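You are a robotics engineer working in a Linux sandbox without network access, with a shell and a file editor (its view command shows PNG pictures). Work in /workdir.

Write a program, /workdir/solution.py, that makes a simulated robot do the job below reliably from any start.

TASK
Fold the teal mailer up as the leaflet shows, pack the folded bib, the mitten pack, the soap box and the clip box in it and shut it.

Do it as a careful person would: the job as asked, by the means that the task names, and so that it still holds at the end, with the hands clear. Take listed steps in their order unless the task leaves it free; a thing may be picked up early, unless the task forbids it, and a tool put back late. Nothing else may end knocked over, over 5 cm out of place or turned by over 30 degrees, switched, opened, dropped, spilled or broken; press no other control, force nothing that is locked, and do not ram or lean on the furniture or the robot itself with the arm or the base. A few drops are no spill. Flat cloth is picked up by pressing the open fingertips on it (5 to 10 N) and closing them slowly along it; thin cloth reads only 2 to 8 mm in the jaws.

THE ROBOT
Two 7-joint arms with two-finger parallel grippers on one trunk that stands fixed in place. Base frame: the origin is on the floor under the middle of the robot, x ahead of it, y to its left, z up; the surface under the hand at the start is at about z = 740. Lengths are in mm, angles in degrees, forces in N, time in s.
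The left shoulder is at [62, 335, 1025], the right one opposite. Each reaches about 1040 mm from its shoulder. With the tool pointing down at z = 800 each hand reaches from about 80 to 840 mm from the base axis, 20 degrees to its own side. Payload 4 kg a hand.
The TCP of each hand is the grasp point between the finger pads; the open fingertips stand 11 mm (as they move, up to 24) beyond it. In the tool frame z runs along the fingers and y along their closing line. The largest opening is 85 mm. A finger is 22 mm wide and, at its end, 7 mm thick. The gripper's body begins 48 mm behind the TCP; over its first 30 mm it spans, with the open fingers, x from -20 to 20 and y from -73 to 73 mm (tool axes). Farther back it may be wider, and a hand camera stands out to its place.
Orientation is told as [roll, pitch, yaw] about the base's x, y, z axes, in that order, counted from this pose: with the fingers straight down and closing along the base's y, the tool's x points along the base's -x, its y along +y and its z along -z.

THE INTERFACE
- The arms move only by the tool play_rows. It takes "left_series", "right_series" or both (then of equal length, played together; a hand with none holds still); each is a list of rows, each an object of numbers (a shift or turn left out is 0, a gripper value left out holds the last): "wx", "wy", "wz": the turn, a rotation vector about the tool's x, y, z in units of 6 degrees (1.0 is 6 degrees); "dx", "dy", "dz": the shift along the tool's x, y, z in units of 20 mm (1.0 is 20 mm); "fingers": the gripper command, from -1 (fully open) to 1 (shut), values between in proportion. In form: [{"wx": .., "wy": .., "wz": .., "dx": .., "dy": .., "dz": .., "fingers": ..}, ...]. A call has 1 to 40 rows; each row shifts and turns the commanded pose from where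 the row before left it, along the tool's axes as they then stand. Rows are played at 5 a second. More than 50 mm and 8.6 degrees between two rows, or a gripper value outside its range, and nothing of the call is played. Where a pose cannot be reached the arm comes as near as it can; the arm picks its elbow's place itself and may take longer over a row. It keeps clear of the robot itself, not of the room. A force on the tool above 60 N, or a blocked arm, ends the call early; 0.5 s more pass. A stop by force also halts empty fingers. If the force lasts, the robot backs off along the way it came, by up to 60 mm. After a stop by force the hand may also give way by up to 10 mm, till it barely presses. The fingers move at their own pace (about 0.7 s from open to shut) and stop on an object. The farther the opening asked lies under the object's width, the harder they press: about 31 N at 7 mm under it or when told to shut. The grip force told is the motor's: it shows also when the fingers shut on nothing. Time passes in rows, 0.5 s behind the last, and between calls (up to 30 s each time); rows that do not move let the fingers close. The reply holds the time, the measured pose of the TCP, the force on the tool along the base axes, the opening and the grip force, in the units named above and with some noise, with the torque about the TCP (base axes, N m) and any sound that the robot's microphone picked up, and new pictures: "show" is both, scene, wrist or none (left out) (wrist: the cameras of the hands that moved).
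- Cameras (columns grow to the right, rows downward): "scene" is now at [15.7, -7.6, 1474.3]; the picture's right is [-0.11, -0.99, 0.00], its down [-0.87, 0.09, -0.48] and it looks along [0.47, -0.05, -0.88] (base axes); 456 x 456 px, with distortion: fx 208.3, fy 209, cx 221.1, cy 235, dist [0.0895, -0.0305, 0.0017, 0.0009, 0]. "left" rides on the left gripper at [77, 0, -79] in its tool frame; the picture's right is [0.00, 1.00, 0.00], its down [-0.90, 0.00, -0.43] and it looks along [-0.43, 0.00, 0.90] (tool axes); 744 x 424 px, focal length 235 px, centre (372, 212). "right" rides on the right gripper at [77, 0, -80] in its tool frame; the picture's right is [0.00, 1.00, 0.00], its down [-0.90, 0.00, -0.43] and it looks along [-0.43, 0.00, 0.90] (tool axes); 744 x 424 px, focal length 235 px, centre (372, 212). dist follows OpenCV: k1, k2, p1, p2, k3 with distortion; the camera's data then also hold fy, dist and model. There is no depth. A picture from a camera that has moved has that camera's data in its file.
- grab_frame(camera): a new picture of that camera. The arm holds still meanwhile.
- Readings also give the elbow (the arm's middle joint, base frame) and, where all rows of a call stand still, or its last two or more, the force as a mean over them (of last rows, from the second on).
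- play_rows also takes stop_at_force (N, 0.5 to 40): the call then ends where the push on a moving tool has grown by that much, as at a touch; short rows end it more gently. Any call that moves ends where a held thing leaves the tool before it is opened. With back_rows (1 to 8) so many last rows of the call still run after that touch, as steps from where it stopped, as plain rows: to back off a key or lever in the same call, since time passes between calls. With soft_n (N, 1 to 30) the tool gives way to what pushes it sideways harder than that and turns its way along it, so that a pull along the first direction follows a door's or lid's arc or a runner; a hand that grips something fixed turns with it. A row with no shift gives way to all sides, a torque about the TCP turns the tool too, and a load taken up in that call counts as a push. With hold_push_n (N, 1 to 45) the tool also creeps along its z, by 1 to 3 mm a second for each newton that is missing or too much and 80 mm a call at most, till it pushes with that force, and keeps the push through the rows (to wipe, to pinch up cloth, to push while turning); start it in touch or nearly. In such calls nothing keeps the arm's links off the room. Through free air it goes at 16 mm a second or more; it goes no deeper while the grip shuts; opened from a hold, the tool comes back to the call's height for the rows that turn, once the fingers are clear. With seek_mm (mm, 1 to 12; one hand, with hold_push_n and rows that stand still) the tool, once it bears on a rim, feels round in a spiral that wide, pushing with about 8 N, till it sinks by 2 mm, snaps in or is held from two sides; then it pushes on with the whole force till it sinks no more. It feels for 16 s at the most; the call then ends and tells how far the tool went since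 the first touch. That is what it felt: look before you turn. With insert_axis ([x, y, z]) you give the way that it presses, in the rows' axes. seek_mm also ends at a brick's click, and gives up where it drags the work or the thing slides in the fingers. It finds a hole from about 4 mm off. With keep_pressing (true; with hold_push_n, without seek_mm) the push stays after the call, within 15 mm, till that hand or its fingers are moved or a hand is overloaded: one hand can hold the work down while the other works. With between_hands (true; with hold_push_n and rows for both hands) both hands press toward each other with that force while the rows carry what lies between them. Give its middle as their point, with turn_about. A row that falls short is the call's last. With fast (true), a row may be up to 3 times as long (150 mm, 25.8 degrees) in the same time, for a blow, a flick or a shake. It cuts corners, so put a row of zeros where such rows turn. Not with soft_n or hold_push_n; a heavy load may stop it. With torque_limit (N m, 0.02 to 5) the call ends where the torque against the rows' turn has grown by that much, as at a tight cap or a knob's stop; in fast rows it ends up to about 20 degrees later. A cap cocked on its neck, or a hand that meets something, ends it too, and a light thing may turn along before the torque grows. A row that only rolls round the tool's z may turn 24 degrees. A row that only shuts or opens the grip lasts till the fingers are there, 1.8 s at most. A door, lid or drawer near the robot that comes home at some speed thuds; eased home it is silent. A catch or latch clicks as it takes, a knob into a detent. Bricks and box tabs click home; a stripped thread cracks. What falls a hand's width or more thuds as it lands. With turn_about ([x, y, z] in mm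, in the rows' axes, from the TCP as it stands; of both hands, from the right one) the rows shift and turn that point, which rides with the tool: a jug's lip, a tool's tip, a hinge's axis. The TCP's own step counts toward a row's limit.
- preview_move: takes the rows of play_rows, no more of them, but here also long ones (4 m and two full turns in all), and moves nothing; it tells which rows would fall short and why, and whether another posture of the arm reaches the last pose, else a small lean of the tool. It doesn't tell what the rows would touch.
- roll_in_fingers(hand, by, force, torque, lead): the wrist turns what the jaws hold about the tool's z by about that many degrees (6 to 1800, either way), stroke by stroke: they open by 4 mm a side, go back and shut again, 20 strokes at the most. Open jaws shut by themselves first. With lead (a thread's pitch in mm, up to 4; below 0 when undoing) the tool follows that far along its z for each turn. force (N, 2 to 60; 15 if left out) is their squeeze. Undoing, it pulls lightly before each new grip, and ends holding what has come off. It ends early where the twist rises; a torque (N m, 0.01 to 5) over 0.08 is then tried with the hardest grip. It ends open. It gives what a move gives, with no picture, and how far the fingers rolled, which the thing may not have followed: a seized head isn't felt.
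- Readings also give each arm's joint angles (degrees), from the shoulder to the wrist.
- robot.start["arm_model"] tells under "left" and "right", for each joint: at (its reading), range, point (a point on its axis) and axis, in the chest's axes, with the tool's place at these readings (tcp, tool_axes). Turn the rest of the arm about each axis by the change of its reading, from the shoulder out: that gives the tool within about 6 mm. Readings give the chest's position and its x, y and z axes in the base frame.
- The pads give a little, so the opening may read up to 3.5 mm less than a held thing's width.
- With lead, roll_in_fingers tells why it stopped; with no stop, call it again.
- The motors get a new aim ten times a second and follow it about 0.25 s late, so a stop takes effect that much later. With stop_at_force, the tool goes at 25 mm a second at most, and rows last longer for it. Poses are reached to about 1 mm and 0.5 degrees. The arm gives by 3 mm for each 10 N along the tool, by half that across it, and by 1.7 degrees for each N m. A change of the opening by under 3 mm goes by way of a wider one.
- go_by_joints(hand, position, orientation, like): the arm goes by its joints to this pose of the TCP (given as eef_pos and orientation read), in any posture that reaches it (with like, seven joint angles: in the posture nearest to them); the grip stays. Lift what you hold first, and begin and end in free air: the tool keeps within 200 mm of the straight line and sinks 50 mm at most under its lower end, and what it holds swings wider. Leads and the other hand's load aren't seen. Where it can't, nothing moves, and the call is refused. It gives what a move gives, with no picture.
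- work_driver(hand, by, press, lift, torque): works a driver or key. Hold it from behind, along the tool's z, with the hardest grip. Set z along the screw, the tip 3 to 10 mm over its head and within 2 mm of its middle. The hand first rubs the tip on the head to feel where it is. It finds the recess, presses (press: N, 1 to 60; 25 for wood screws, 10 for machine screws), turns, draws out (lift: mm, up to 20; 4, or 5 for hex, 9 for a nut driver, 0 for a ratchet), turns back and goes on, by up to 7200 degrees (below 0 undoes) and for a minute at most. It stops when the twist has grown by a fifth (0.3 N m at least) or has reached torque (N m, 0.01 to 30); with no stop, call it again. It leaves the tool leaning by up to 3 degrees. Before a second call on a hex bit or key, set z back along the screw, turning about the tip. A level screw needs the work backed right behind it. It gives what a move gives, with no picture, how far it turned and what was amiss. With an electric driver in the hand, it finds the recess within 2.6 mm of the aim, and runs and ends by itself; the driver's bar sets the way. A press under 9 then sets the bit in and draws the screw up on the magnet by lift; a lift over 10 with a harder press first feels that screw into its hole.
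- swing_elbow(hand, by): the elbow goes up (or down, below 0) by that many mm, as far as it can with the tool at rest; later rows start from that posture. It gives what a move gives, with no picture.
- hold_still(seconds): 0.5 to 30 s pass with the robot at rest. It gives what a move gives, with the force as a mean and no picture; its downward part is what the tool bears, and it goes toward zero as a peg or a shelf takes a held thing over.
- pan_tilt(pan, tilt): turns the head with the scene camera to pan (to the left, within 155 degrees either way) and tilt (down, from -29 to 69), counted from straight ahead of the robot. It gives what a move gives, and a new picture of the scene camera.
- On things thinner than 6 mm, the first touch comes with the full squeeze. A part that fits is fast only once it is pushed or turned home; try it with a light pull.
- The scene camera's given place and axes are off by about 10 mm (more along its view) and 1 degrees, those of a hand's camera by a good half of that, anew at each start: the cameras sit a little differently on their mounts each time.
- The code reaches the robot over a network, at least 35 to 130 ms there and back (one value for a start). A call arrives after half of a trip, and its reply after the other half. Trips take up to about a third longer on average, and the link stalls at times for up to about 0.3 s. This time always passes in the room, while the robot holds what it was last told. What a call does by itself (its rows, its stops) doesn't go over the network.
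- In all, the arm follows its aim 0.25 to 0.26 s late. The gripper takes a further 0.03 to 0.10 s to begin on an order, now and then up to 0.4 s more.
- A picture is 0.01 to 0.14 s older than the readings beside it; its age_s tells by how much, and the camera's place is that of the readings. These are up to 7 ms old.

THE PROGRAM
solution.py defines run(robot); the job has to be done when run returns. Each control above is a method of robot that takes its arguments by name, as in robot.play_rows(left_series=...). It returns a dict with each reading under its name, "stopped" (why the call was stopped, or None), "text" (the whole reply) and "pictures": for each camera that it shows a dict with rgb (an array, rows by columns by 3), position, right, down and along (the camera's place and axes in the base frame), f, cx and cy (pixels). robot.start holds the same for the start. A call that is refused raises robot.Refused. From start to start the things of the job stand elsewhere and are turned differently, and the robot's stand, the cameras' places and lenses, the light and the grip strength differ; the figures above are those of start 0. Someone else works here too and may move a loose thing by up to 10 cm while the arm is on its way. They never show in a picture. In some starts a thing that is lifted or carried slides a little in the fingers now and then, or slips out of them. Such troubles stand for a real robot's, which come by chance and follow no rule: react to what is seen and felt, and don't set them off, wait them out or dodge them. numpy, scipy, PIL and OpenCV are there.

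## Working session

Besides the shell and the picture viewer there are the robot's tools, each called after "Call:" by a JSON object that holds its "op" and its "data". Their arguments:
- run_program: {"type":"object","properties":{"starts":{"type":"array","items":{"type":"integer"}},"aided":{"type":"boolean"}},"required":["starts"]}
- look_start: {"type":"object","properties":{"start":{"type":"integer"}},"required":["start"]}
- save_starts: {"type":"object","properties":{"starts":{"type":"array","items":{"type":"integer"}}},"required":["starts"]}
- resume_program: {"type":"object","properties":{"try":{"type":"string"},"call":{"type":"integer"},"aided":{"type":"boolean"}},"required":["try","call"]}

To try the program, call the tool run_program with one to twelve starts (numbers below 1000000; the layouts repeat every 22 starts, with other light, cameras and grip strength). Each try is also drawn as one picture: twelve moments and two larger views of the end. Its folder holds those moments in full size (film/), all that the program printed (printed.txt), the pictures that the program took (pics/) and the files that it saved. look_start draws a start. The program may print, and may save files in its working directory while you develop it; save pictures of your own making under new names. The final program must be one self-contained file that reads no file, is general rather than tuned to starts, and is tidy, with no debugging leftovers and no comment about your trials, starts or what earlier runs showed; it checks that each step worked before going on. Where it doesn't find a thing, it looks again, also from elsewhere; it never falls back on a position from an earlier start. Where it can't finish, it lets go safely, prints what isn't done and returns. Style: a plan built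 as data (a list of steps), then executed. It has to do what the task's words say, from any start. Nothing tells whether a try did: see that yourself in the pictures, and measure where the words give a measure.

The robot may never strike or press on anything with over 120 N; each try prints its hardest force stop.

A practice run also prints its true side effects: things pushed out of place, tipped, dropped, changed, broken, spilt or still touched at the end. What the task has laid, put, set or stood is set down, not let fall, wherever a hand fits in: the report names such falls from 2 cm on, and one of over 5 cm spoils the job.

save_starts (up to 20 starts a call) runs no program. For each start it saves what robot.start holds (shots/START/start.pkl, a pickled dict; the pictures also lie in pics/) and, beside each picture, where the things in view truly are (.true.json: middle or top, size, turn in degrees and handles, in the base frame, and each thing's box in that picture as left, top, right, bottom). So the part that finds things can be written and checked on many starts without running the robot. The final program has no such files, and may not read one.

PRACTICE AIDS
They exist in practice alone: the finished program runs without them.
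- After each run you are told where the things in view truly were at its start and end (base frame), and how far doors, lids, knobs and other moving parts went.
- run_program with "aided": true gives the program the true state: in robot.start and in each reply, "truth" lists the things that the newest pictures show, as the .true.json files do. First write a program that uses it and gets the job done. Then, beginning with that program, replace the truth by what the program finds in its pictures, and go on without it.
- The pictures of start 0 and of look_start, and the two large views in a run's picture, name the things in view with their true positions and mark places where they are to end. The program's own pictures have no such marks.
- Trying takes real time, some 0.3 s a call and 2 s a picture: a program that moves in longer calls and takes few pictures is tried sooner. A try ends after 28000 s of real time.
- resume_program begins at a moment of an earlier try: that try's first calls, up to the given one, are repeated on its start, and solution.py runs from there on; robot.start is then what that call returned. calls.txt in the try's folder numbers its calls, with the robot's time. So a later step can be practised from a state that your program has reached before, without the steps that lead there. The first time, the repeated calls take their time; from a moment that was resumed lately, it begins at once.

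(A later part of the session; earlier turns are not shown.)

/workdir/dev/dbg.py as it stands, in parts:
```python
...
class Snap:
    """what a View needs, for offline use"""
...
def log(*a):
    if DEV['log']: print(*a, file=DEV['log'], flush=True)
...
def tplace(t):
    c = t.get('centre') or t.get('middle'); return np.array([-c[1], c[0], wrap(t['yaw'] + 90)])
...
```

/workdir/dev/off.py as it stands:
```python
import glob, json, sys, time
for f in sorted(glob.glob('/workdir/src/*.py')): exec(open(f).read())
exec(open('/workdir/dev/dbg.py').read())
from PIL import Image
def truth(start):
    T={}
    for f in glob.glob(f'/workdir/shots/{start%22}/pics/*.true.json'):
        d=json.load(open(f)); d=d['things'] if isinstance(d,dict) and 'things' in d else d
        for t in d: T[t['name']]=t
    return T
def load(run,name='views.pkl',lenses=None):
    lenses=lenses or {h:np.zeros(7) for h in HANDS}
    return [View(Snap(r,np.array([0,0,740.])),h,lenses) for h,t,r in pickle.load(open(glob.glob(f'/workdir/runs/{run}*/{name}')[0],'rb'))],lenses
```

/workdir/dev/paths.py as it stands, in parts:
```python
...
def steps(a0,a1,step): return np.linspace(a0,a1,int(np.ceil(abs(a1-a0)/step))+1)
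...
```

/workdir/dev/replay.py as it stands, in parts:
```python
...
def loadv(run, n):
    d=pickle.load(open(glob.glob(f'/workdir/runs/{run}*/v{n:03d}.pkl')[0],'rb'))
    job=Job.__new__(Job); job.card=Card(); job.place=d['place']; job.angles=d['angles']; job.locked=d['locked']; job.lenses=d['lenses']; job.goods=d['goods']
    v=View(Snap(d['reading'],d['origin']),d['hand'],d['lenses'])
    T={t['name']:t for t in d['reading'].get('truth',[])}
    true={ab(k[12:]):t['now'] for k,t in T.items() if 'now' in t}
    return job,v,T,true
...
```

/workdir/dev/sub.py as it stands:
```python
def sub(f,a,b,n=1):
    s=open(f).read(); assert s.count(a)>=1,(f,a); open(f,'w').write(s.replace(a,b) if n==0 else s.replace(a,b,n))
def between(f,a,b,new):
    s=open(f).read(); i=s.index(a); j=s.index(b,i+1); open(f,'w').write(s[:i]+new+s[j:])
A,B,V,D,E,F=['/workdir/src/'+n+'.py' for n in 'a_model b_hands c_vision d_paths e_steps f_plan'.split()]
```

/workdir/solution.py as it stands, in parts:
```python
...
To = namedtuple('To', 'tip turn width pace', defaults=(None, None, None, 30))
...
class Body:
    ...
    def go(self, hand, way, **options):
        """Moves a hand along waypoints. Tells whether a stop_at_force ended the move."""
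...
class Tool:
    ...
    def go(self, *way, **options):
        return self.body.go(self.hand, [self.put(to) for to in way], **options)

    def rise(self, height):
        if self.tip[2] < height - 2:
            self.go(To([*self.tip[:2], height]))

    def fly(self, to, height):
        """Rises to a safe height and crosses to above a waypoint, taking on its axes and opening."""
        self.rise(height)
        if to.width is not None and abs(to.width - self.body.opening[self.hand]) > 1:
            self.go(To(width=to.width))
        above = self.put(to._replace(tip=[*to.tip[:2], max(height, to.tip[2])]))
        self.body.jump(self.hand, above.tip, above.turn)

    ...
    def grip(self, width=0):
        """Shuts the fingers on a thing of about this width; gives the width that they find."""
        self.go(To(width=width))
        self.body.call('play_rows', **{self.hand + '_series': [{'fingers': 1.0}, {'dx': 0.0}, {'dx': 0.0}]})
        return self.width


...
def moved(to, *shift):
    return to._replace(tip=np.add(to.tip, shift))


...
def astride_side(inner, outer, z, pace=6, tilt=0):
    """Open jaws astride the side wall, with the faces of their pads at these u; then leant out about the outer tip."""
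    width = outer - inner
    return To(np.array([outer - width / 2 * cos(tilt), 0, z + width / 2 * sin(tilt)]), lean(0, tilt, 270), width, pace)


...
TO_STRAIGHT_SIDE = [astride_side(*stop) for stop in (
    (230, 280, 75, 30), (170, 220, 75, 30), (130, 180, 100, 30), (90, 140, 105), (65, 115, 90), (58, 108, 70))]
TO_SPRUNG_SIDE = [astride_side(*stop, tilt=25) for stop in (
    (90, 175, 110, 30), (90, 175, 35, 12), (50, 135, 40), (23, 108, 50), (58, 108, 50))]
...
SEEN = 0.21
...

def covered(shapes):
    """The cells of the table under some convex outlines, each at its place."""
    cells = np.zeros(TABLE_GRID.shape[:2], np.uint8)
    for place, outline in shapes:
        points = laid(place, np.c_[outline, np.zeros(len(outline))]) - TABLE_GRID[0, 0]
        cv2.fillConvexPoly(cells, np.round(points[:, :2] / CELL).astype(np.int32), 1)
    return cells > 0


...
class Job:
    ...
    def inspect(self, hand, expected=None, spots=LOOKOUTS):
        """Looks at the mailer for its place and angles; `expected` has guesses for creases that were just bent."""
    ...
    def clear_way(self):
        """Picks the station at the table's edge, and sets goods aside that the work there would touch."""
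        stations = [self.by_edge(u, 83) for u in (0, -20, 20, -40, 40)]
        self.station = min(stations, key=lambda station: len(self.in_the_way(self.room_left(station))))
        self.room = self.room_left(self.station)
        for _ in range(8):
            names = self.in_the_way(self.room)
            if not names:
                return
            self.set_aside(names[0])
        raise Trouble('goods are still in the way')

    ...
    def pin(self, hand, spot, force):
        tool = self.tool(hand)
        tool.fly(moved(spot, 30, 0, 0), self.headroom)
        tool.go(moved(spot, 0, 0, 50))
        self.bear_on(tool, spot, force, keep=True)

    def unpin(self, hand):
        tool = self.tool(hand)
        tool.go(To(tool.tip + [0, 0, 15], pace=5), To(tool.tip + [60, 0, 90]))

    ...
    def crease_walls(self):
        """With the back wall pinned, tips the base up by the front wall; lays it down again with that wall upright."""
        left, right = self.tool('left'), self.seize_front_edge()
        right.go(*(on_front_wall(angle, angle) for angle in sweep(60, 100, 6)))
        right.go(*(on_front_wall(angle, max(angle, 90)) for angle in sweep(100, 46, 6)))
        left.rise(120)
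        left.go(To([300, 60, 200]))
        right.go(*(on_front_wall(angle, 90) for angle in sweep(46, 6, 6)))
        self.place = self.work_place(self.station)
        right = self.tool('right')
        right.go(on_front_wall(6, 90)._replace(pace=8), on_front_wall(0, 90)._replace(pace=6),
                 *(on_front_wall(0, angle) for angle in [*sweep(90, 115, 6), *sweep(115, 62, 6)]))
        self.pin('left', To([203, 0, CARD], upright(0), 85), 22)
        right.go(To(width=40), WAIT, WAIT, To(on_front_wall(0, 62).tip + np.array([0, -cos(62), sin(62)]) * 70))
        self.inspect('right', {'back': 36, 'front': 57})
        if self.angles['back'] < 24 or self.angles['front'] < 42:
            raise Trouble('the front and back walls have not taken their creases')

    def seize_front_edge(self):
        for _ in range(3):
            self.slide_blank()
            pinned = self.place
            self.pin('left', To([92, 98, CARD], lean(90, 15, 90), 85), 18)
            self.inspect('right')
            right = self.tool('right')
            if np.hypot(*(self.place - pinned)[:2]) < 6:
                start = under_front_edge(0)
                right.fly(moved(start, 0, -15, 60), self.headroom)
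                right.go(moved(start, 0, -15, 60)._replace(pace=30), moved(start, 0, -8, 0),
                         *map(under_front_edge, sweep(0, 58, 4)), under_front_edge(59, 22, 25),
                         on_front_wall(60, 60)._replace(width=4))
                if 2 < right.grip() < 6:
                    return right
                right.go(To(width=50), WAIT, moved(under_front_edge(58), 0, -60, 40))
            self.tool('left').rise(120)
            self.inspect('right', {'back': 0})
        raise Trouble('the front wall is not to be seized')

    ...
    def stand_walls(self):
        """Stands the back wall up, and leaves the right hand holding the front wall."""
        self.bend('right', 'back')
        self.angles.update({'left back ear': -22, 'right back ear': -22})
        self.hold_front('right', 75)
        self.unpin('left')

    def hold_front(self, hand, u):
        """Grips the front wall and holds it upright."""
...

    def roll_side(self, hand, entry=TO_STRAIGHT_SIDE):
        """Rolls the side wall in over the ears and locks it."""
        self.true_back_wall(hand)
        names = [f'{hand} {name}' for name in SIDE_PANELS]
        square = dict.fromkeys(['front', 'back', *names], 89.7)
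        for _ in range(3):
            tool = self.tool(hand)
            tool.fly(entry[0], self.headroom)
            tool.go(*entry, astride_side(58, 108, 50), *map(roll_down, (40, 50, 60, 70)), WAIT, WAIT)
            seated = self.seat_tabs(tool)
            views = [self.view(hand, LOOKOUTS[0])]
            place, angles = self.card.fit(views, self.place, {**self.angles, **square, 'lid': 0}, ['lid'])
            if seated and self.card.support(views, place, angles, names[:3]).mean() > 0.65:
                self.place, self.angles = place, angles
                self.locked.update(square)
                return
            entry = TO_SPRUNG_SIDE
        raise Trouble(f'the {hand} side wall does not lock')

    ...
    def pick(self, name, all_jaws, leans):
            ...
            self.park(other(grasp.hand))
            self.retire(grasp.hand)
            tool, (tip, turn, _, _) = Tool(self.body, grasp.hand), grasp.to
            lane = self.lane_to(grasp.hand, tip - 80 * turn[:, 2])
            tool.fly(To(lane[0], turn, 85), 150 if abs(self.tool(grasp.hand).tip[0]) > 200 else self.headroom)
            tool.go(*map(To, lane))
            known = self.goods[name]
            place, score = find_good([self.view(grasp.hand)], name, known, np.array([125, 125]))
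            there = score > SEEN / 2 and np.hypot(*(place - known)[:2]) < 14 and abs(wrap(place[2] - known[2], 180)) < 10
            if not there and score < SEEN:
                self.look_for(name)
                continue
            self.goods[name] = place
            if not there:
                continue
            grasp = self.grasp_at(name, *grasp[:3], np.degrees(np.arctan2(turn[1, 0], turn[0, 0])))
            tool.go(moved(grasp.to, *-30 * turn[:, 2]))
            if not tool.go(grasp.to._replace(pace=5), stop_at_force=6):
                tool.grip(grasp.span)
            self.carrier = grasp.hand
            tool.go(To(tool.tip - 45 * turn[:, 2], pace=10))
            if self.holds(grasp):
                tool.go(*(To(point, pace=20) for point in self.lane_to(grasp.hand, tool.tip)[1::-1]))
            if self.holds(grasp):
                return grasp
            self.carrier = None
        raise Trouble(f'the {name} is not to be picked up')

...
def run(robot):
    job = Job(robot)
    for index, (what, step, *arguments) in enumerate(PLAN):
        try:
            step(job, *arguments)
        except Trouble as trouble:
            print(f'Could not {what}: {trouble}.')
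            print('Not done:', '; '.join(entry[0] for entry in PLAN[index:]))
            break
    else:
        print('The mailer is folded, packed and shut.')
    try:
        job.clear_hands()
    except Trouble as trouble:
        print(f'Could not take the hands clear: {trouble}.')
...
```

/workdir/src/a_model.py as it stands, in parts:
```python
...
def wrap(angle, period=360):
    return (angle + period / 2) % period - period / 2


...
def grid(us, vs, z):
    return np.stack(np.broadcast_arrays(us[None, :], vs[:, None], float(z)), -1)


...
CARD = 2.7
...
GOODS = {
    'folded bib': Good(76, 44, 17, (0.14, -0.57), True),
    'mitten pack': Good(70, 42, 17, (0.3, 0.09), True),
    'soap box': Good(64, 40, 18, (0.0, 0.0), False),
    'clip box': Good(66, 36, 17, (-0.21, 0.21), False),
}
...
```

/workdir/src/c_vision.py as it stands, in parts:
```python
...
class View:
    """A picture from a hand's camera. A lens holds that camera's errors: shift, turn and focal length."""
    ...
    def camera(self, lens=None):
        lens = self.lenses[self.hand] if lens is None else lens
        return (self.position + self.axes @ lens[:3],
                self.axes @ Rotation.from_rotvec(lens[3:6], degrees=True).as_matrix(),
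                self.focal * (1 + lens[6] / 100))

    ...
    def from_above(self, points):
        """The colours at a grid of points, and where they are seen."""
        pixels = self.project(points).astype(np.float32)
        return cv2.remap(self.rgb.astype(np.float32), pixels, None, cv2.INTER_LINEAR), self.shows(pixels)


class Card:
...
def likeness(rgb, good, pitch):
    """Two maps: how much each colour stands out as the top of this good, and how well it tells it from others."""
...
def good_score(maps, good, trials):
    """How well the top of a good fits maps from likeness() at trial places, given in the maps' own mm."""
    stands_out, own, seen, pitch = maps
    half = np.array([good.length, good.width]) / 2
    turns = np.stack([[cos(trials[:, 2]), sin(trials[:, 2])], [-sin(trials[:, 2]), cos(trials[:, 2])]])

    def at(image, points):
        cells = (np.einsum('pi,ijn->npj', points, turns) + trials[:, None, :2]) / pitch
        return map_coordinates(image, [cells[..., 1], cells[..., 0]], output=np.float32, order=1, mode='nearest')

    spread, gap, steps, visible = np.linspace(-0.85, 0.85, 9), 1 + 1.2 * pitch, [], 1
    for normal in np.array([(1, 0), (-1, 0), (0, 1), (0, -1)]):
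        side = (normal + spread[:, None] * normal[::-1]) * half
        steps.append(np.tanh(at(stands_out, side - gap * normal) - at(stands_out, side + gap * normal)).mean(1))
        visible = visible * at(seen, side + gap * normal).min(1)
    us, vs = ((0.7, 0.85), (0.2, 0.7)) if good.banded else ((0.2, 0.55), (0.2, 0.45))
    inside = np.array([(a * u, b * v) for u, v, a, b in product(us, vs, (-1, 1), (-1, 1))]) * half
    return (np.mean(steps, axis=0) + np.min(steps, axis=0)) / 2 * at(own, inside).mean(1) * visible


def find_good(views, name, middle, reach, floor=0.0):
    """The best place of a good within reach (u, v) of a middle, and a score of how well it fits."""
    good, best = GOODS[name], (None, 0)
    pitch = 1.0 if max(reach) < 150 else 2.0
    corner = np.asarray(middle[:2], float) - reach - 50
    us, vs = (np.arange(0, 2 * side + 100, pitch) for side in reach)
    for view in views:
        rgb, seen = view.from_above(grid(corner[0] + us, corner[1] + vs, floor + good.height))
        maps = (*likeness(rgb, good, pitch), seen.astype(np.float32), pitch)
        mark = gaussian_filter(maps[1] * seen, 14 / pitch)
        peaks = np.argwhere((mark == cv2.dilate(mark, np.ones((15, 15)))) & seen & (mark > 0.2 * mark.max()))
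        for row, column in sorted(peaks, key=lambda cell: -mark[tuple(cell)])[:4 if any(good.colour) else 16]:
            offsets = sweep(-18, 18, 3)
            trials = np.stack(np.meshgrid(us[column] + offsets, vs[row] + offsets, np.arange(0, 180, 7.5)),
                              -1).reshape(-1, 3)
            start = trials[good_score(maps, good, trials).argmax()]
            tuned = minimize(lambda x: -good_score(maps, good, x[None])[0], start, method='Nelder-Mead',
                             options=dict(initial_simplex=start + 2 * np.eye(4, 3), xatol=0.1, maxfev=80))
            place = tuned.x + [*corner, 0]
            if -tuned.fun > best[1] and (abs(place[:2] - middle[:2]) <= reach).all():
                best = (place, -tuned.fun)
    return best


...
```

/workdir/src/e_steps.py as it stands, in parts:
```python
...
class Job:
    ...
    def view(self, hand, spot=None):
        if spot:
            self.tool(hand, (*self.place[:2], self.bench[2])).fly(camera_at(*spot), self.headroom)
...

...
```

```bash
cd /workdir; awk '/STEP 18/,/STEP 22/' runs/067_start26/log.txt | grep -E "STEP|GOOD|stopped|heard|left the" | grep -v "as much as was" | cut -c1-200; echo; awk '/STEP 21/,/STEP 22/' runs/067_start32/log.txt | grep -E "STEP|GOOD|stopped|heard|left the" | grep -v "as much as was"| cut -c1-200;  echo; awk '/STEP 18/,/STEP 19/' runs/067_start35/log.txt | grep -E "STEP|GOOD|stopped|heard|left the"| grep -v "as much as was" | cut -c1-200; echo;  awk '/STEP 19/,/STEP 20/' runs/067_start43/log.txt | grep -E "STEP|GOOD|stopped|heard|left the"| grep -v "as much as was" | cut -c1-200; for r in runs/058_* runs/067_*; do echo -n "$r "; awk '/STEP 3 /,/STEP 4 /' $r/log.txt | grep FIT | head -1 | cut -c28-52; done
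```

```text
STEP 18 pack the folded bib call 249 real 1451s
   254 GOOD folded bib [-192.3  789.3   27.8] 0.19 err[  4.7 -10.7  19.8]
   264 GOOD folded bib [-197.3  798.4    7.8] 0.65 err[-0.3 -1.6 -0.2]
   269 GOOD folded bib [-196.6  801.3   24. ] 0.20 err[ 0.4  1.3 16. ]
   279 GOOD folded bib [-197.5  798.4    8.3] 0.63 err[-0.5 -1.6  0.3]
   284 GOOD folded bib [-191.8  788.1   25.6] 0.19 err[  5.2 -11.9  17.6]
   294 GOOD folded bib [-197.2  797.8    8.5] 0.65 err[-0.2 -2.2  0.5]
   299 GOOD folded bib [-196.9  797.7   14.5] 0.39 err[ 0.1 -2.3  6.5]
   312 GOOD folded bib [-336.1  506.1  176. ] 0.63 err[4.9 0.1 1. ]
321 1100s play l tip[99.9 -8.4 91.2] F[-3.6 -1.7  0.1] w0.3 j7 120 oF[ 1.7  0.3 -1. ] stopped in row 7 (left hand): the held thing left the tool; the commanded pose is now the measured one
   326 GOOD folded bib None 0.00 err
   334 GOOD folded bib [-224.1  496.9   89.3] 0.69 err[-0.1 -1.1  0.3]
   339 GOOD folded bib [-223.   500.6   89.5] 0.61 err[1.  2.6 0.5]
   355 GOOD folded bib [-19.5 519.6  88.3] 0.49 err[-0.5 -1.4  0.3]
   372 GOOD folded bib [-55.  521.5  85.5] 0.44 err[ 0.  -1.5  0.5]
STEP 19 pack the mitten pack call 376 real 1741s
   379 GOOD mitten pack [-331.5  626.9   67.4] 0.50 err[ 0.5  1.9 -0.6]
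386 1256s play l tip[270.5 -30.2  83.1] F[ 0.3 -0.4  0.3] w0.0 j7 81 oF[0.6 0.2 0.6] stopped in row 17 (left hand): the held thing left the tool; the commanded pose is now the measured one
   391 GOOD mitten pack None 0.00 err
   400 GOOD mitten pack [-263.4  491.   164.9] 0.70 err[-0.4 -1.  -1.1]
   405 GOOD mitten pack [-258.3  490.2  166.2] 0.50 err[ 4.7 -1.8  0.2]
   421 GOOD mitten pack [ 32.9 520.6  88.3] 0.58 err[-0.1 -0.4 -0.7]
   437 GOOD mitten pack [ 66.6 519.   88.3] 0.57 err[-0.4 -1.  -0.7]
STEP 20 pack the soap box call 441 real 1886s
   444 GOOD soap box [455.7 503.7  58.7] 0.25 err[-1.3  0.7 -0.3]
   460 GOOD soap box [  4.9 541.1  -2.5] 0.67 err[-1.1  0.1 -0.5]
STEP 21 pack the clip box call 461 real 1927s
   464 GOOD clip box [362.2 572.1  71.1] 0.62 err[-1.8  0.1  1.1]
   475 GOOD clip box [366.4 506.9  32.2] 0.13 err[ -9.6  11.9 -36.8]
   486 GOOD clip box [374.3 492.9  69.6] 0.80 err[-1.7 -2.1  0.6]
   491 GOOD clip box [374.7 494.8  69.9] 0.59 err[-1.3 -0.2  0.9]
   507 GOOD clip box [  3.2 493.6  -2.4] 0.80 err[-0.8 -1.4 -0.4]
STEP 22 hold the front wall call 508 real 2001s

STEP 21 pack the clip box call 357 real 1708s
   360 GOOD clip box [353.6 656.7  31.7] 0.69 err[-0.4  1.7 -0.3]
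369 1223s play r tip[ 73.3 -23.7  86.9] F[-1.5 -1.1  0.4] w0.0 j7 110 oF[ 0.1 -0.4  0.1] heard: thud | stopped in row 8 (right hand): the held thing left the tool; the commanded pose is now the measur
   374 GOOD clip box [ 27.9 546.  178. ] 0.00 err[-215.1   67.    -0. ]
   383 GOOD clip box [243.2 478.   -2.4] 0.80 err[ 0.2 -1.  -0.4]
   388 GOOD clip box [242.9 480.   -1.8] 0.71 err[-0.1  1.   0.2]
   404 GOOD clip box [ 26.9 494.4  -1.7] 0.77 err[0.9 0.4 0.3]
STEP 22 hold the front wall call 405 real 1806s

STEP 18 pack the folded bib call 267 real 1506s
   272 GOOD folded bib [-325.5  513.5   88.3] 0.57 err[1.5 2.5 0.3]
   280 GOOD folded bib [-284.6  547.1   79.3] 0.65 err[0.4 2.1 0.3]
   284 GOOD folded bib [-283.6  547.2   79.3] 0.56 err[1.4 2.2 0.3]
   300 GOOD folded bib [-15.1 517.7  90. ] 0.47 err[ 0.9 -1.3  0. ]
   317 GOOD folded bib [-47.  519.3  86.6] 0.42 err[ 1.  -1.7  1.6]
STEP 19 pack the mitten pack call 321 real 1617s

STEP 19 pack the mitten pack call 290 real 1477s
   293 GOOD mitten pack [-282.6  558.1  138. ] 0.53 err[ 4.4 -3.9 -1. ]
   301 GOOD mitten pack [-304.5  512.5  140.5] 0.55 err[ 4.5 -2.5 -1.5]
   305 GOOD mitten pack [-304.3  511.1  141.7] 0.51 err[ 4.7 -3.9 -0.3]
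   321 GOOD mitten pack [ 56.2 523.   87.3] 0.52 err[ 0.2 -1.  -0.7]
   337 GOOD mitten pack [ 92.9 520.2  90. ] 0.53 err[-0.1 -2.8 -1. ]
STEP 20 pack the soap box call 341 real 1592s
runs/058_start0  [ 18.7 501.8   0.1] err[
runs/058_start12  [ -0.1 458.2   0.1] err[
runs/058_start13  [  0.3 413.   -0.3] err[
runs/058_start14  [ -0.7 452.8   0.1] err[
runs/058_start15  [ 19.5 547.5   1.7] err[
runs/058_start16  [  0.8 451.5   0. ] err[
runs/058_start17  [ 20.3 502.2   3.2] err[
runs/058_start19  [-35.  507.2   0.7] err[
runs/058_start2  [  2.1 445.4   0.8] err[
runs/058_start20  [ -0.1 510.5   1.4] err[
runs/058_start8  [-17.8 500.5   2. ] err[
runs/058_start9  [-12.9 499.7   0.6] err[
runs/067_start23  [-38.6 502.9   0. ] err[
runs/067_start24  [ -8.  451.4   0.6] err[
runs/067_start26  [ -0.5 451.9  -0.1] err[
runs/067_start27  [  0.1 449.5  -0.8] err[
runs/067_start28  [ -8.  443.3  -0.8] err[
runs/067_start29  [ 37.6 499.8  -1.7] err[
runs/067_start32  [ 17.4 504.4  -0.1] err[
runs/067_start33  [-19.1 505.    0.3] err[
runs/067_start35  [  2.1 399.3   1.2] err[
runs/067_start37  [ 19.  553.9   0. ] err[
runs/067_start40  [  1.3 410.    0.6] err[
runs/067_start43  [ 22.7 403.4   1.2] err[
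```

```bash
cd /workdir; awk '/STEP 18/,/STEP 19/' runs/067_start26/log.txt | sed -n '1,8p;52,75p' | cut -c1-150; cat > /tmp/a.py <<'E'
exec(open('/workdir/dev/replay.py').read())
ims=[]
for n in (254,299):
    job,v,T,true=loadv('067_start26',n)
    im=np.clip(v.rgb*190,0,255).astype(np.uint8); im[v.hidden]=im[v.hidden]*0.7
    ims.append(im)
Image.fromarray(np.vstack(ims)).save('/tmp/w.png')
E
python /tmp/a.py
```

```text
STEP 18 pack the folded bib call 249 real 1451s
251 938s go_b r tip[310.1  -0.  289.6] F[-0.4 -0.2  0.1] w85.4 j7 70 oF[-0.5 -0.9 -0.6] 
252 940s go_b l tip[270.2 -30.4 289.5] F[-0.9  0.8  0. ] w85.3 j7 148 oF[-1.5 -0.1  0. ] 
253 945s play l tip[209.  263.3  84.4] F[ 0.3 -0.4  0. ] w85.3 j7 147 oF[0.3 0.6 1.1] 
   254 GOOD folded bib [-192.3  789.3   27.8] 0.19 err[  4.7 -10.7  19.8]
255 949s play l tip[269.3 -29.4  84.2] F[-0.5  0.4  0.2] w85.3 j7 126 oF[ 0.5 -0.6  0.3] 
256 951s play l tip[268.  -30.  289.1] F[-0.8 -0.3 -0.4] w85.3 j7 148 oF[ 0.7 -0.2  0.6] 
257 953s go_b l tip[234.4 -42.2 310.6] F[-0.1  0.1  0.2] w85.3 j7 153 oF[ 0.7 -0.2  0.6] 
310 1082s go_b l tip[270.1 -30.1 149.8] F[ 0.8 -0.  -0.1] w85.1 j7 64 oF[-0.1  0.8 -1.8] 
311 1085s play l tip[331.1 -16.3  86.2] F[ 0.2 -0.5  0.2] w85.1 j7 68 oF[ 0.6 -0.1 -0.1] 
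   312 GOOD folded bib [-336.1  506.1  176. ] 0.63 err[4.9 0.1 1. ]
313 1087s play l tip[335.7 -15.8  36.5] F[0.  0.  0.2] w62.3 j7 68 oF[-0.7  0.8  0.5] 
314 1089s play l tip[340.9 -16.1   7.4] F[-0.1 -0.4 -0.3] w62.3 j7 67 oF[-0.   1.1 -0.6] 
315 1089s play l tip[340.8 -16.3   7. ] F[ 0.1 -0.5  0.8] w44.6 j7 67 oF[-0.9  1.   0. ] 
316 1091s play l tip[340.8 -16.3   7. ] F[-0.5  0.1  0.1] w43.7 j7 67 oF[ 0.5  0.7 -0.1] 
317 1092s play l tip[333.  -16.4  52.1] F[ 0.5  0.1 -0.2] w43.7 j7 69 oF[-0.1 -0.6 -0.5] 
318 1094s play l tip[270.2 -29.2  52.9] F[ 0.3 -0.4 -0.4] w43.7 j7 61 oF[ 0.3  0.8 -0.8] 
319 1097s play l tip[270.7 -28.6 100.2] F[-0.9  0.4 -0.7] w43.7 j7 139 oF[-0.3  0.6 -0.3] 
   320 FIT True sup 0.87/204 [  6.6 512.1  -1.6] err[0.6 0.1 0.4] t0 Li=-7/0 (2.1s)
321 1100s play l tip[99.9 -8.4 91.2] F[-3.6 -1.7  0.1] w0.3 j7 120 oF[ 1.7  0.3 -1. ] stopped in row 7 (left hand): the held thing left the tool; the 
322 1102s play l tip[29.1  4.2 49.6] F[-0.4 -0.7  0.2] w0.3 j7 113 oF[-0.8 -0.1  0.9] 
323 1105s play l tip[ 30.    5.  287.6] F[ 0.5  0.4 -1.2] w0.3 j7 128 oF[0.5 0.3 0.1] 
324 1106s play l tip[ 28.9   5.  287.7] F[-0.5 -0.8  1.2] w81.8 j7 127 oF[0.2 0.9 0.4] 
325 1108s go_b l tip[ -0.1   7.3 289.1] F[ 0.3 -0.1 -0.6] w85.3 j7 122 oF[-0.1  1.1  0.9] 
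   326 FIT True sup 0.83/295 [  7.  513.4  -2.3] err[ 1.   1.4 -0.3] t0 Li=-4/0 (7.6s)
   326 GOOD folded bib None 0.00 err
327 1112s go_b l tip[235.4 -46.  309.9] F[ 0.2 -0.7  0.7] w85.3 j7 153 oF[0.3 0.  0.1] 
328 1118s go_b r tip[224.2 -27.9 310.2] F[ 0.2  0.4 -0.3] w85.4 j7 153 oF[0.  0.4 0. ] 
331 1121s go_b l tip[243.1 154.2 289.9] F[ 0.7  0.2 -0.2] w85.3 j7 156 oF[ 1.6  0.3 -0.4] 
332 1124s go_b r tip[215.8 172.3 289.4] F[ 0.5  0.2 -0.2] w85.4 j7 156 oF[-0.  -0.4 -0.2] 
   334 GOOD folded bib [-224.1  496.9   89.3] 0.69 err[-0.1 -1.1  0.3]
335 1131s go_b r tip[310.2  -0.2 289.5] F[-0.3  0.1  0.2] w85.4 j7 69 oF[-0.6  0.2  0.2] 
```

View /tmp/w.png

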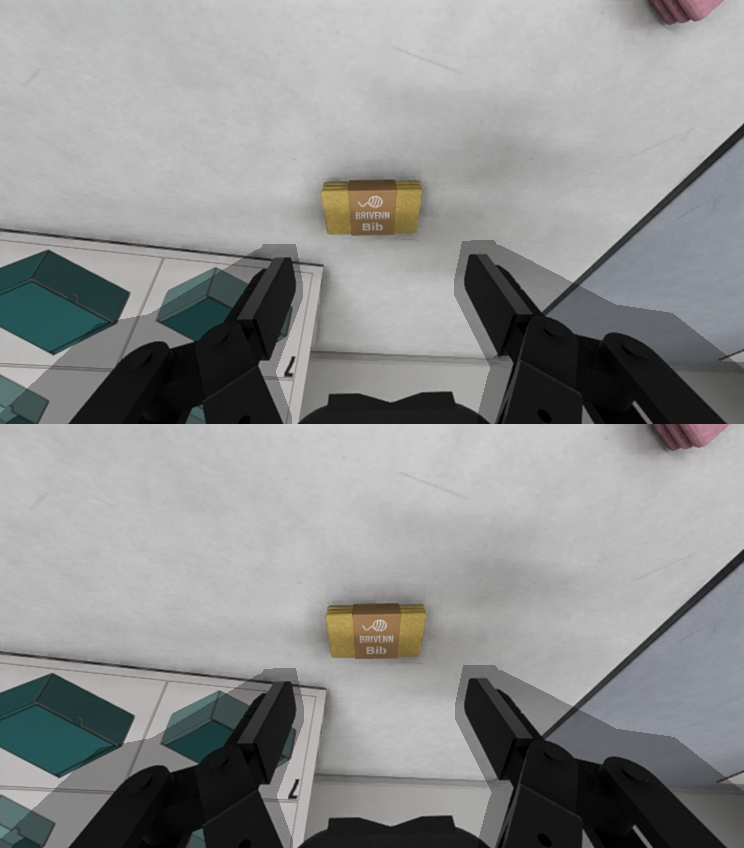

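```bash
cd /workdir; cat > dev/goods_bench.py <<'E'
exec(open('/workdir/dev/replay.py').read())
import re as _re
cases=[]
for d in sorted(glob.glob('/workdir/runs/058_*')+glob.glob('/workdir/runs/067_*'))[int(sys.argv[2])::2]:
    run=d.split('/')[-1]; lines=open(d+'/log.txt').read().split('\n')
    for i,l in enumerate(lines):
        m=_re.match(r'\s+(\d+) GOOD (\w+ \w+) ',l)
        if not m: continue
        n,name=int(m.group(1)),m.group(2)
        import os
        if os.path.exists(f'{d}/v{n-1:03d}.pkl'):
            ns=[k for k in range(n-6,n+1) if os.path.exists(f'{d}/v{k:03d}.pkl')][-4:]; kind='survey'
        else: ns=[n]; kind='box' if f' {n} FIT' in lines[i-1] else 'pre'
        cases.append((run,ns,name,kind))
out=[]
for run,ns,name,kind in cases:
    L=[loadv(run+'/../'+run,n) if 0 else None for n in ns]
    L=[]
    for n in ns:
        d=pickle.load(open(f'/workdir/runs/{run}/v{n:03d}.pkl','rb')); L.append(d)
    d=L[-1]; lenses=d['lenses']
    views=[View(Snap(x['reading'],x['origin']),x['hand'],lenses) for x in L]
    T={t['name']:t for x in L for t in x['reading'].get('truth',[])}
    if kind=='survey': p,s=find_good(views,name,(0,600),np.array([520,340]))
    elif kind=='box': p,s=find_good(views,name,d['place'],np.array([95,60]),CARD)
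    else: p,s=find_good(views,name,d['goods'][name],np.array([125,125]))
    e=np.full(3,np.nan)
    if p is not None and name in T: e=p-tplace(T[name]); e[2]=wrap(e[2],180)
    out.append((run,ns[-1],name,kind,s,e))
pickle.dump(out,open(f'/tmp/bench_{sys.argv[1]}_{sys.argv[2]}.pkl','wb'))
E
cat > dev/goods_rep.py <<'E'
import pickle,sys,numpy as np
np.set_printoptions(suppress=True,precision=1)
o=pickle.load(open(f'/tmp/bench_{sys.argv[1]}_0.pkl','rb'))+pickle.load(open(f'/tmp/bench_{sys.argv[1]}_1.pkl','rb'))
for kind in ('survey','pre','box'):
  for name in sorted({x[2] for x in o}):
    c=[x for x in o if x[2]==name and x[3]==kind]; g=[x for x in c if np.hypot(*x[5][:2])<9 and abs(x[5][2])<5]
    print(kind,name,len(g),'min %.2f med %.2f'%(min(x[4] for x in g),np.median([x[4] for x in g])),'rms',np.sqrt(np.mean([x[5]**2 for x in g],0)),'| bad:',[(x[0][-7:],x[1],round(float(x[4]),2),x[5].round().tolist()) for x in c if not any(x is y for y in g)])
E
(time python dev/goods_bench.py old 0) 2>&1 | grep -E "real|Error" & python dev/goods_bench.py old 1; wait; python dev/goods_rep.py old
```

```text
real	5m6.683s
survey clip box 22 min 0.63 med 0.77 rms [4.3 3.2 0.7] | bad: [('_start2', 8, 0.78, [-0.0, -12.0, 0.0]), ('start26', 8, 0.79, [9.0, -0.0, 0.0]), ('start28', 8, 0.72, [6.0, -8.0, -0.0]), ('start16', 8, 0.75, [-10.0, 2.0, 0.0])]
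survey folded bib 21 min 0.59 med 0.68 rms [3.4 3.7 0.9] | bad: [('start15', 8, 0.68, [1.0, -9.0, -0.0]), ('start40', 8, 0.68, [-2.0, 10.0, 0.0]), ('start12', 8, 0.66, [12.0, 4.0, 1.0]), ('start14', 8, 0.63, [8.0, -6.0, 1.0]), ('start19', 9, 0.65, [10.0, 1.0, -0.0]), ('start27', 9, 0.51, [8.0, -11.0, 0.0]), ('start29', 8, 0.7, [-3.0, -11.0, -1.0])]
survey mitten pack 20 min 0.58 med 0.69 rms [3.8 3.9 0.5] | bad: [('start15', 8, 0.66, [2.0, -12.0, -0.0]), ('start17', 8, 0.68, [14.0, 3.0, -0.0]), ('_start2', 8, 0.62, [7.0, -7.0, 1.0]), ('start40', 8, 0.7, [-3.0, 10.0, -0.0]), ('start12', 8, 0.66, [11.0, 6.0, 0.0]), ('start20', 8, 0.67, [5.0, 9.0, -0.0]), ('start27', 9, 0.64, [10.0, 1.0, -1.0])]
survey soap box 18 min 0.37 med 0.44 rms [4.4 2.1 0.9] | bad: [('start15', 8, 0.45, [-2.0, -10.0, -1.0]), ('_start2', 8, 0.38, [-5.0, -18.0, 1.0]), ('start26', 8, 0.42, [13.0, 2.0, -1.0]), ('start32', 8, 0.42, [-12.0, -2.0, -0.0]), ('start40', 8, 0.39, [-6.0, 7.0, 0.0]), ('start29', 8, 0.41, [-7.0, 6.0, 0.0])]
pre clip box 30 min 0.56 med 0.65 rms [2.2 1.6 0.9] | bad: [('start13', 13, 0.61, [-6.0, 8.0, -0.0]), ('start26', 475, 0.13, [-10.0, 12.0, -37.0])]
pre folded bib 31 min 0.38 med 0.61 rms [3.5 2.9 0.6] | bad: [('start17', 13, 0.56, [6.0, 9.0, 1.0]), ('start26', 254, 0.19, [5.0, -11.0, 20.0]), ('start26', 269, 0.2, [0.0, 1.0, 16.0]), ('start26', 284, 0.19, [5.0, -12.0, 18.0]), ('start26', 299, 0.39, [0.0, -2.0, 6.0])]
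pre mitten pack 32 min 0.44 med 0.55 rms [3.6 3.1 0.7] | bad: [('_start8', 283, 0.19, [5.0, -9.0, 14.0]), ('_start8', 299, 0.2, [5.0, -9.0, 11.0]), ('_start8', 314, 0.22, [2.0, -8.0, 9.0])]
pre soap box 25 min 0.23 med 0.33 rms [1.9 1.8 0.5] | bad: []
box clip box 22 min 0.64 med 0.79 rms [0.8 0.8 0.7] | bad: [('start32', 374, 0.0, [-215.0, 67.0, 0.0])]
box folded bib 44 min 0.38 med 0.49 rms [0.7 1.7 0.5] | bad: [('start26', 326, 0.0, [162.0, -24.0, -88.0])]
box mitten pack 44 min 0.42 med 0.56 rms [0.7 1.7 0.8] | bad: [('start26', 391, 0.0, [193.0, 29.0, 10.0])]
box soap box 22 min 0.63 med 0.67 rms [1.1 0.9 0.7] | bad: []
```

```bash
cd /workdir; cat > /tmp/p.py <<'E'
exec(open('/workdir/dev/sub.py').read())
sub(V,"""    stands_out, own, seen, pitch = maps
""","""    stands_out, own, seen, pitch, eye = maps
""")
sub(V,"""    def at(image, points):
        cells = (np.einsum('pi,ijn->npj', points, turns) + trials[:, None, :2]) / pitch
        return map_coordinates""","""    def at(image, points, below=0):
        spots = np.einsum('pi,ijn->npj', points, turns) + trials[:, None, :2]
        cells = (spots + (eye[:2] - spots) * below / (eye[2] + below)) / pitch
        return map_coordinates""")
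sub(V,"""        steps.append(np.tanh(at(stands_out, side - gap * normal) - at(stands_out, side + gap * normal)).mean(1))
""","""        inside = at(stands_out, side - gap * normal)
        steps.append(np.max([np.tanh(inside - at(stands_out, side + gap * normal, below)).mean(1) * weight
                             for below, weight in ((0, 1), (good.height, 0.8))], axis=0))
""")
sub(V,"""        maps = (*likeness(rgb, good, pitch), seen.astype(np.float32), pitch)
""","""        eye = view.camera()[0] - [*corner, floor + good.height]
        maps = (*likeness(rgb, good, pitch), seen.astype(np.float32), pitch, eye)
""")
E
cp src/c_vision.py /tmp/c_vision_old.py; python /tmp/p.py; (time python dev/goods_bench.py new 0) 2>&1 | grep -E "real|Error" & python dev/goods_bench.py new 1; wait; python dev/goods_rep.py new | cut -c1-400
```

```text
real	8m13.970s
survey clip box 22 min 0.69 med 0.77 rms [4.3 3.  0.5] | bad: [('_start2', 8, 0.78, [-0.0, -12.0, 0.0]), ('start26', 8, 0.79, [9.0, -0.0, 0.0]), ('start28', 8, 0.72, [6.0, -8.0, -0.0]), ('start16', 8, 0.75, [-10.0, 2.0, 0.0])]
survey folded bib 21 min 0.59 med 0.68 rms [3.6 4.1 0.7] | bad: [('_start0', 8, 0.64, [11.0, -3.0, -1.0]), ('start15', 8, 0.68, [1.0, -9.0, -0.0]), ('start40', 8, 0.68, [-2.0, 10.0, 0.0]), ('start12', 8, 0.66, [12.0, 4.0, 1.0]), ('start14', 8, 0.63, [8.0, -6.0, 1.0]), ('start19', 9, 0.65, [10.0, 1.0, -0.0]), ('start29', 8, 0.7, [-3.0, -11.0, -1.0])]
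survey mitten pack 20 min 0.62 med 0.69 rms [3.8 4.  0.6] | bad: [('start15', 8, 0.66, [2.0, -12.0, -0.0]), ('start17', 8, 0.68, [14.0, 3.0, -0.0]), ('_start2', 8, 0.62, [7.0, -7.0, 1.0]), ('start40', 8, 0.7, [-3.0, 10.0, -0.0]), ('start12', 8, 0.66, [11.0, 6.0, 0.0]), ('start20', 8, 0.67, [5.0, 9.0, -0.0]), ('start27', 9, 0.64, [10.0, 1.0, -1.0])]
survey soap box 18 min 0.37 med 0.44 rms [4.4 2.1 0.9] | bad: [('start15', 8, 0.45, [-2.0, -10.0, -1.0]), ('_start2', 8, 0.38, [-5.0, -18.0, 1.0]), ('start26', 8, 0.42, [13.0, 2.0, -1.0]), ('start32', 8, 0.42, [-12.0, -2.0, -0.0]), ('start40', 8, 0.39, [-6.0, 7.0, 0.0]), ('start29', 8, 0.41, [-7.0, 6.0, 0.0])]
pre clip box 30 min 0.63 med 0.69 rms [1.6 1.5 0.5] | bad: [('start13', 13, 0.68, [-6.0, 9.0, 0.0]), ('start26', 475, 0.14, [-10.0, 21.0, 89.0])]
pre folded bib 35 min 0.51 med 0.61 rms [2.7 2.2 0.4] | bad: [('start17', 13, 0.66, [6.0, 9.0, -0.0])]
pre mitten pack 31 min 0.26 med 0.61 rms [1.8 1.9 0.6] | bad: [('start17', 28, 0.65, [-4.0, -9.0, -0.0]), ('start17', 32, 0.64, [-4.0, -8.0, -0.0]), ('_start8', 299, 0.22, [4.0, -11.0, 5.0]), ('_start8', 314, 0.42, [-0.0, -2.0, 6.0])]
pre soap box 25 min 0.23 med 0.33 rms [1.9 1.8 0.5] | bad: []
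box clip box 22 min 0.64 med 0.79 rms [0.8 0.8 0.7] | bad: [('start32', 374, 0.0, [-215.0, 67.0, 0.0])]
box folded bib 44 min 0.38 med 0.49 rms [0.8 1.7 0.5] | bad: [('start26', 326, 0.0, [nan, nan, nan])]
box mitten pack 44 min 0.46 med 0.56 rms [0.7 1.7 0.5] | bad: [('start26', 391, 0.0, [193.0, 29.0, 10.0])]
box soap box 22 min 0.63 med 0.67 rms [1.1 0.9 0.7] | bad: []
```

```bash
cd /workdir; cat > /tmp/a.py <<'E'
exec(open('/workdir/dev/replay.py').read())
ims=[]
for run,n,name in (('058_start8',283,'mitten pack'),('058_start8',299,'mitten pack'),('067_start26',444,'soap box')):
    job,v,T,true=loadv(run,n)
    im=np.clip(v.rgb*190,0,255).astype(np.uint8); im[v.hidden]=im[v.hidden]*0.7
    p=tplace(T[name]); good=GOODS[name]
    rgb,seen=v.from_above(grid(p[0]+np.arange(-80,80.),p[1]+np.arange(-80,80.),good.height))
    a,b=likeness(rgb,good,1.0)
    if name=='soap box': a=(a+1.5)/2
    row=np.hstack([np.clip(rgb*190,0,255)*(0.6+0.4*seen[...,None]),np.repeat(np.clip(a*200,0,255)[...,None],3,2),np.repeat(np.clip(b*255,0,255)[...,None],3,2)]).astype(np.uint8)
    ims.append(np.hstack([im[100:420,200:560],cv2.resize(row,None,fx=2,fy=2)]))
    print(v.camera()[0]-[*p[:2],0])
Image.fromarray(np.vstack(ims)).save('/tmp/w.png')
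E
python /tmp/a.py
```

```text
[  20.5 -105.1  150.5]
[  30.6 -106.1  151.4]
[-103.6   71.7  138. ]
```

View /tmp/w.png

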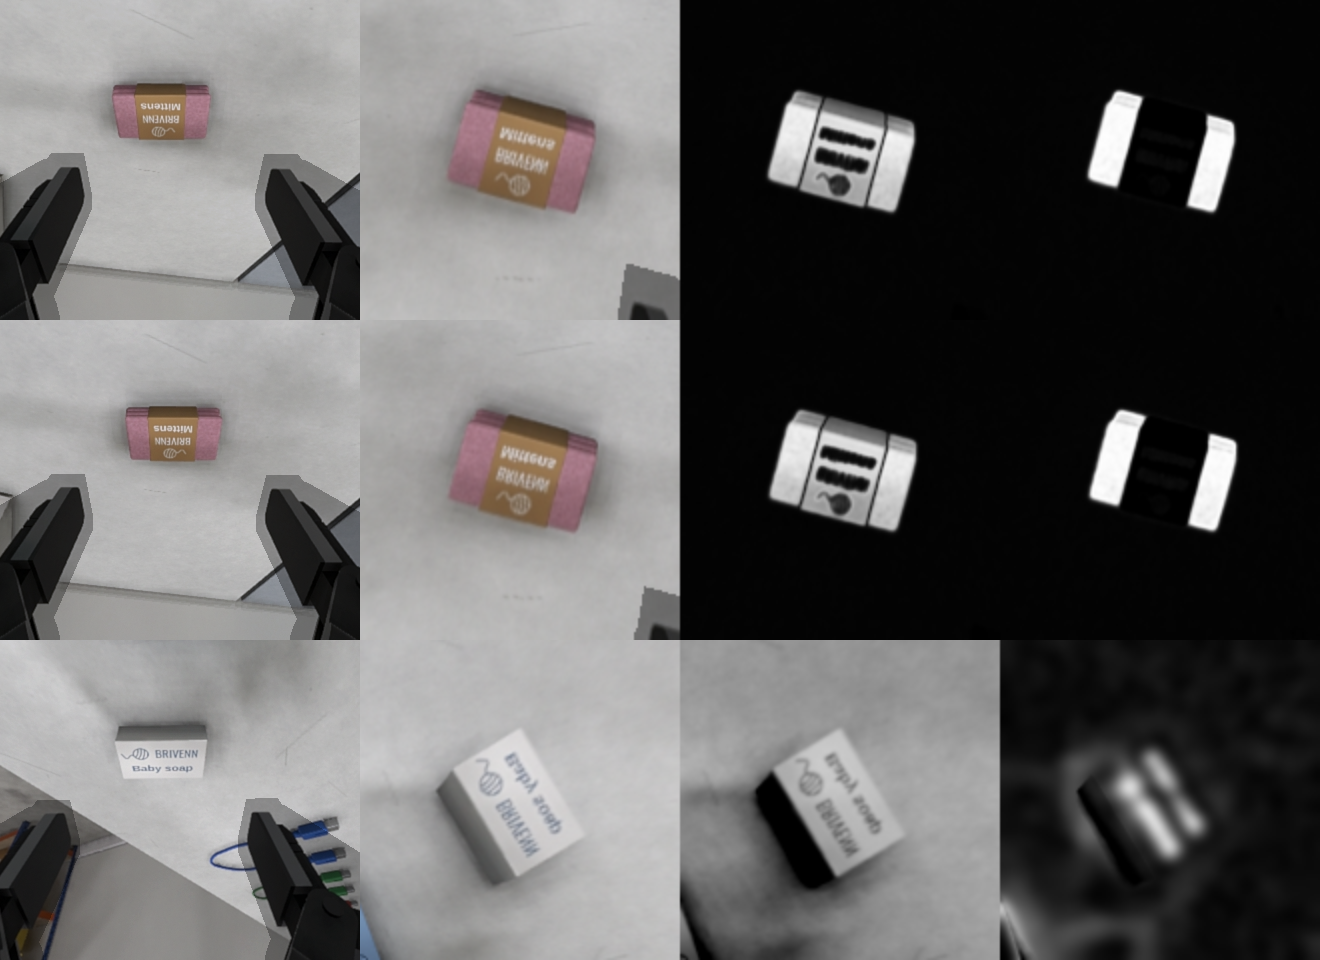

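```bash
cd /workdir; cat > /tmp/p.py <<'E'
exec(open('/workdir/dev/sub.py').read())
sub(V,"gaussian_filter(maps[1] * seen, 14 / pitch)","gaussian_filter(maps[1] * seen, (26 if good.banded else 14) / pitch)")
E
python /tmp/p.py; sed -i 's/^out=\[\]/cases=[c for c in cases if len(sys.argv)<4 or eval(sys.argv[3])]; out=[]/' dev/goods_bench.py; sed -i 's/    print(kind,name/    if g: print(kind,name/' dev/goods_rep.py; (time python dev/goods_bench.py new 0 "GOODS[c[2]].banded") 2>&1 | grep -E "real|Error" & python dev/goods_bench.py new 1 "GOODS[c[2]].banded"; wait; python dev/goods_rep.py new | cut -c1-400
```

```text
real	1m49.691s
survey folded bib 21 min 0.59 med 0.68 rms [3.4 4.  0.7] | bad: [('_start0', 8, 0.64, [11.0, -3.0, -1.0]), ('start15', 8, 0.68, [1.0, -9.0, -0.0]), ('start40', 8, 0.68, [-2.0, 10.0, 0.0]), ('start12', 8, 0.66, [12.0, 4.0, 1.0]), ('start14', 8, 0.63, [8.0, -6.0, 1.0]), ('start19', 9, 0.65, [10.0, 1.0, -0.0]), ('start29', 8, 0.7, [-3.0, -11.0, -1.0])]
survey mitten pack 20 min 0.62 med 0.69 rms [3.8 4.  0.5] | bad: [('start15', 8, 0.66, [2.0, -12.0, 0.0]), ('start17', 8, 0.68, [14.0, 4.0, 1.0]), ('_start2', 8, 0.62, [7.0, -7.0, 1.0]), ('start40', 8, 0.7, [-3.0, 10.0, -0.0]), ('start12', 8, 0.66, [11.0, 6.0, 0.0]), ('start20', 8, 0.67, [5.0, 9.0, -0.0]), ('start27', 9, 0.64, [10.0, 1.0, -1.0])]
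pre folded bib 35 min 0.55 med 0.60 rms [2.8 2.3 0.4] | bad: [('start17', 13, 0.66, [6.0, 9.0, -0.0])]
pre mitten pack 33 min 0.54 med 0.61 rms [1.9 1.6 0.4] | bad: [('start17', 28, 0.65, [-4.0, -9.0, -0.0]), ('start17', 32, 0.64, [-4.0, -8.0, -0.0])]
box folded bib 44 min 0.38 med 0.49 rms [0.8 1.7 0.4] | bad: [('start26', 326, 0.0, [296.0, -30.0, 30.0])]
box mitten pack 44 min 0.47 med 0.56 rms [0.7 1.7 0.5] | bad: [('start26', 391, 0.0, [193.0, 29.0, 10.0])]
```

```bash
cd /workdir; cat > /tmp/p.py <<'E'
exec(open('/workdir/dev/sub.py').read())
sub(E,"        tool.fly(moved(spot, 30, 0, 0), self.headroom)\n","        tool.fly(moved(spot, 60, 0, 0), self.headroom)\n")
sub(E,"""        left.rise(120)
        left.go(To([300, 60, 200]))
""","""        self.unpin('left')
        left.go(To([300, 60, 200]))
""")
sub(E,"""            self.tool('left').rise(120)
            self.inspect('right', {'back': 0})""","""            self.unpin('left')
            self.inspect('right', {'back': 0})""")
sub(E,"def roll_side(self, hand, entry=TO_STRAIGHT_SIDE):","def roll_side(self, hand):")
sub(E,"""        for _ in range(3):
            tool = self.tool(hand)
            tool.fly(entry[0], self.headroom)
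            tool.go(*entry, astride_side(58, 108, 50)""","""        for entry in (TO_STRAIGHT_SIDE, TO_SPRUNG_SIDE, TO_SPRUNG_SIDE):
            tool = self.tool(hand)
            tool.fly(entry[0], self.headroom)
            tool.go(*entry, astride_side(58, 108, 50)""")
sub(E,"""            entry = TO_SPRUNG_SIDE
""","")
sub(E,"""        for _ in range(8):
            grasp = self.grasp(name, all_jaws, leans)""","""        slack = 0
        for _ in range(8):
            grasp = self.grasp(name, all_jaws, leans)""")
sub(E,"""            there = score > SEEN / 2 and np.hypot(*(place - known)[:2]) < 14 and abs(wrap(place[2] - known[2], 180)) < 10
""","""            there = score > SEEN / 2 and agree(place, known)
""")
sub(E,"""            tool.go(moved(grasp.to, *-30 * turn[:, 2]))
            if not tool.go(grasp.to._replace(pace=5), stop_at_force=6):
                tool.grip(grasp.span)
""","""            tool.go(moved(grasp.to, *-30 * turn[:, 2])._replace(width=min(85, grasp.to.width + slack)))
            if tool.go(To(grasp.to.tip, pace=5), stop_at_force=6):
                slack += 8
            else:
                tool.grip(grasp.span)
""")
sub(E,"""def covered(shapes):""","""def agree(place, known):
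    return np.hypot(*(place - known)[:2]) < 14 and abs(wrap(place[2] - known[2], 180)) < 10


def covered(shapes):""")
sub(F,"        except Trouble as trouble:\n            print(f'Could not {what}","        except (Trouble, ValueError) as trouble:\n            print(f'Could not {what}")
E
python /tmp/p.py; cat src/*.py > solution.py; awk 'length>120{print FILENAME": "FNR}' solution.py; python -c "import runpy; runpy.run_path('solution.py')"; python -m pyflakes solution.py 2>&1 | head; python -m pycodestyle --max-line-length=120 solution.py 2>&1 | head; grep -n -B3 -A1 '^# -----' solution.py | grep -c '^[0-9]*-$'; mkdir -p keep; cp solution.py keep/v1.py
```

```text
python3.13: No module named pyflakes
python3.13: No module named pycodestyle
21
```

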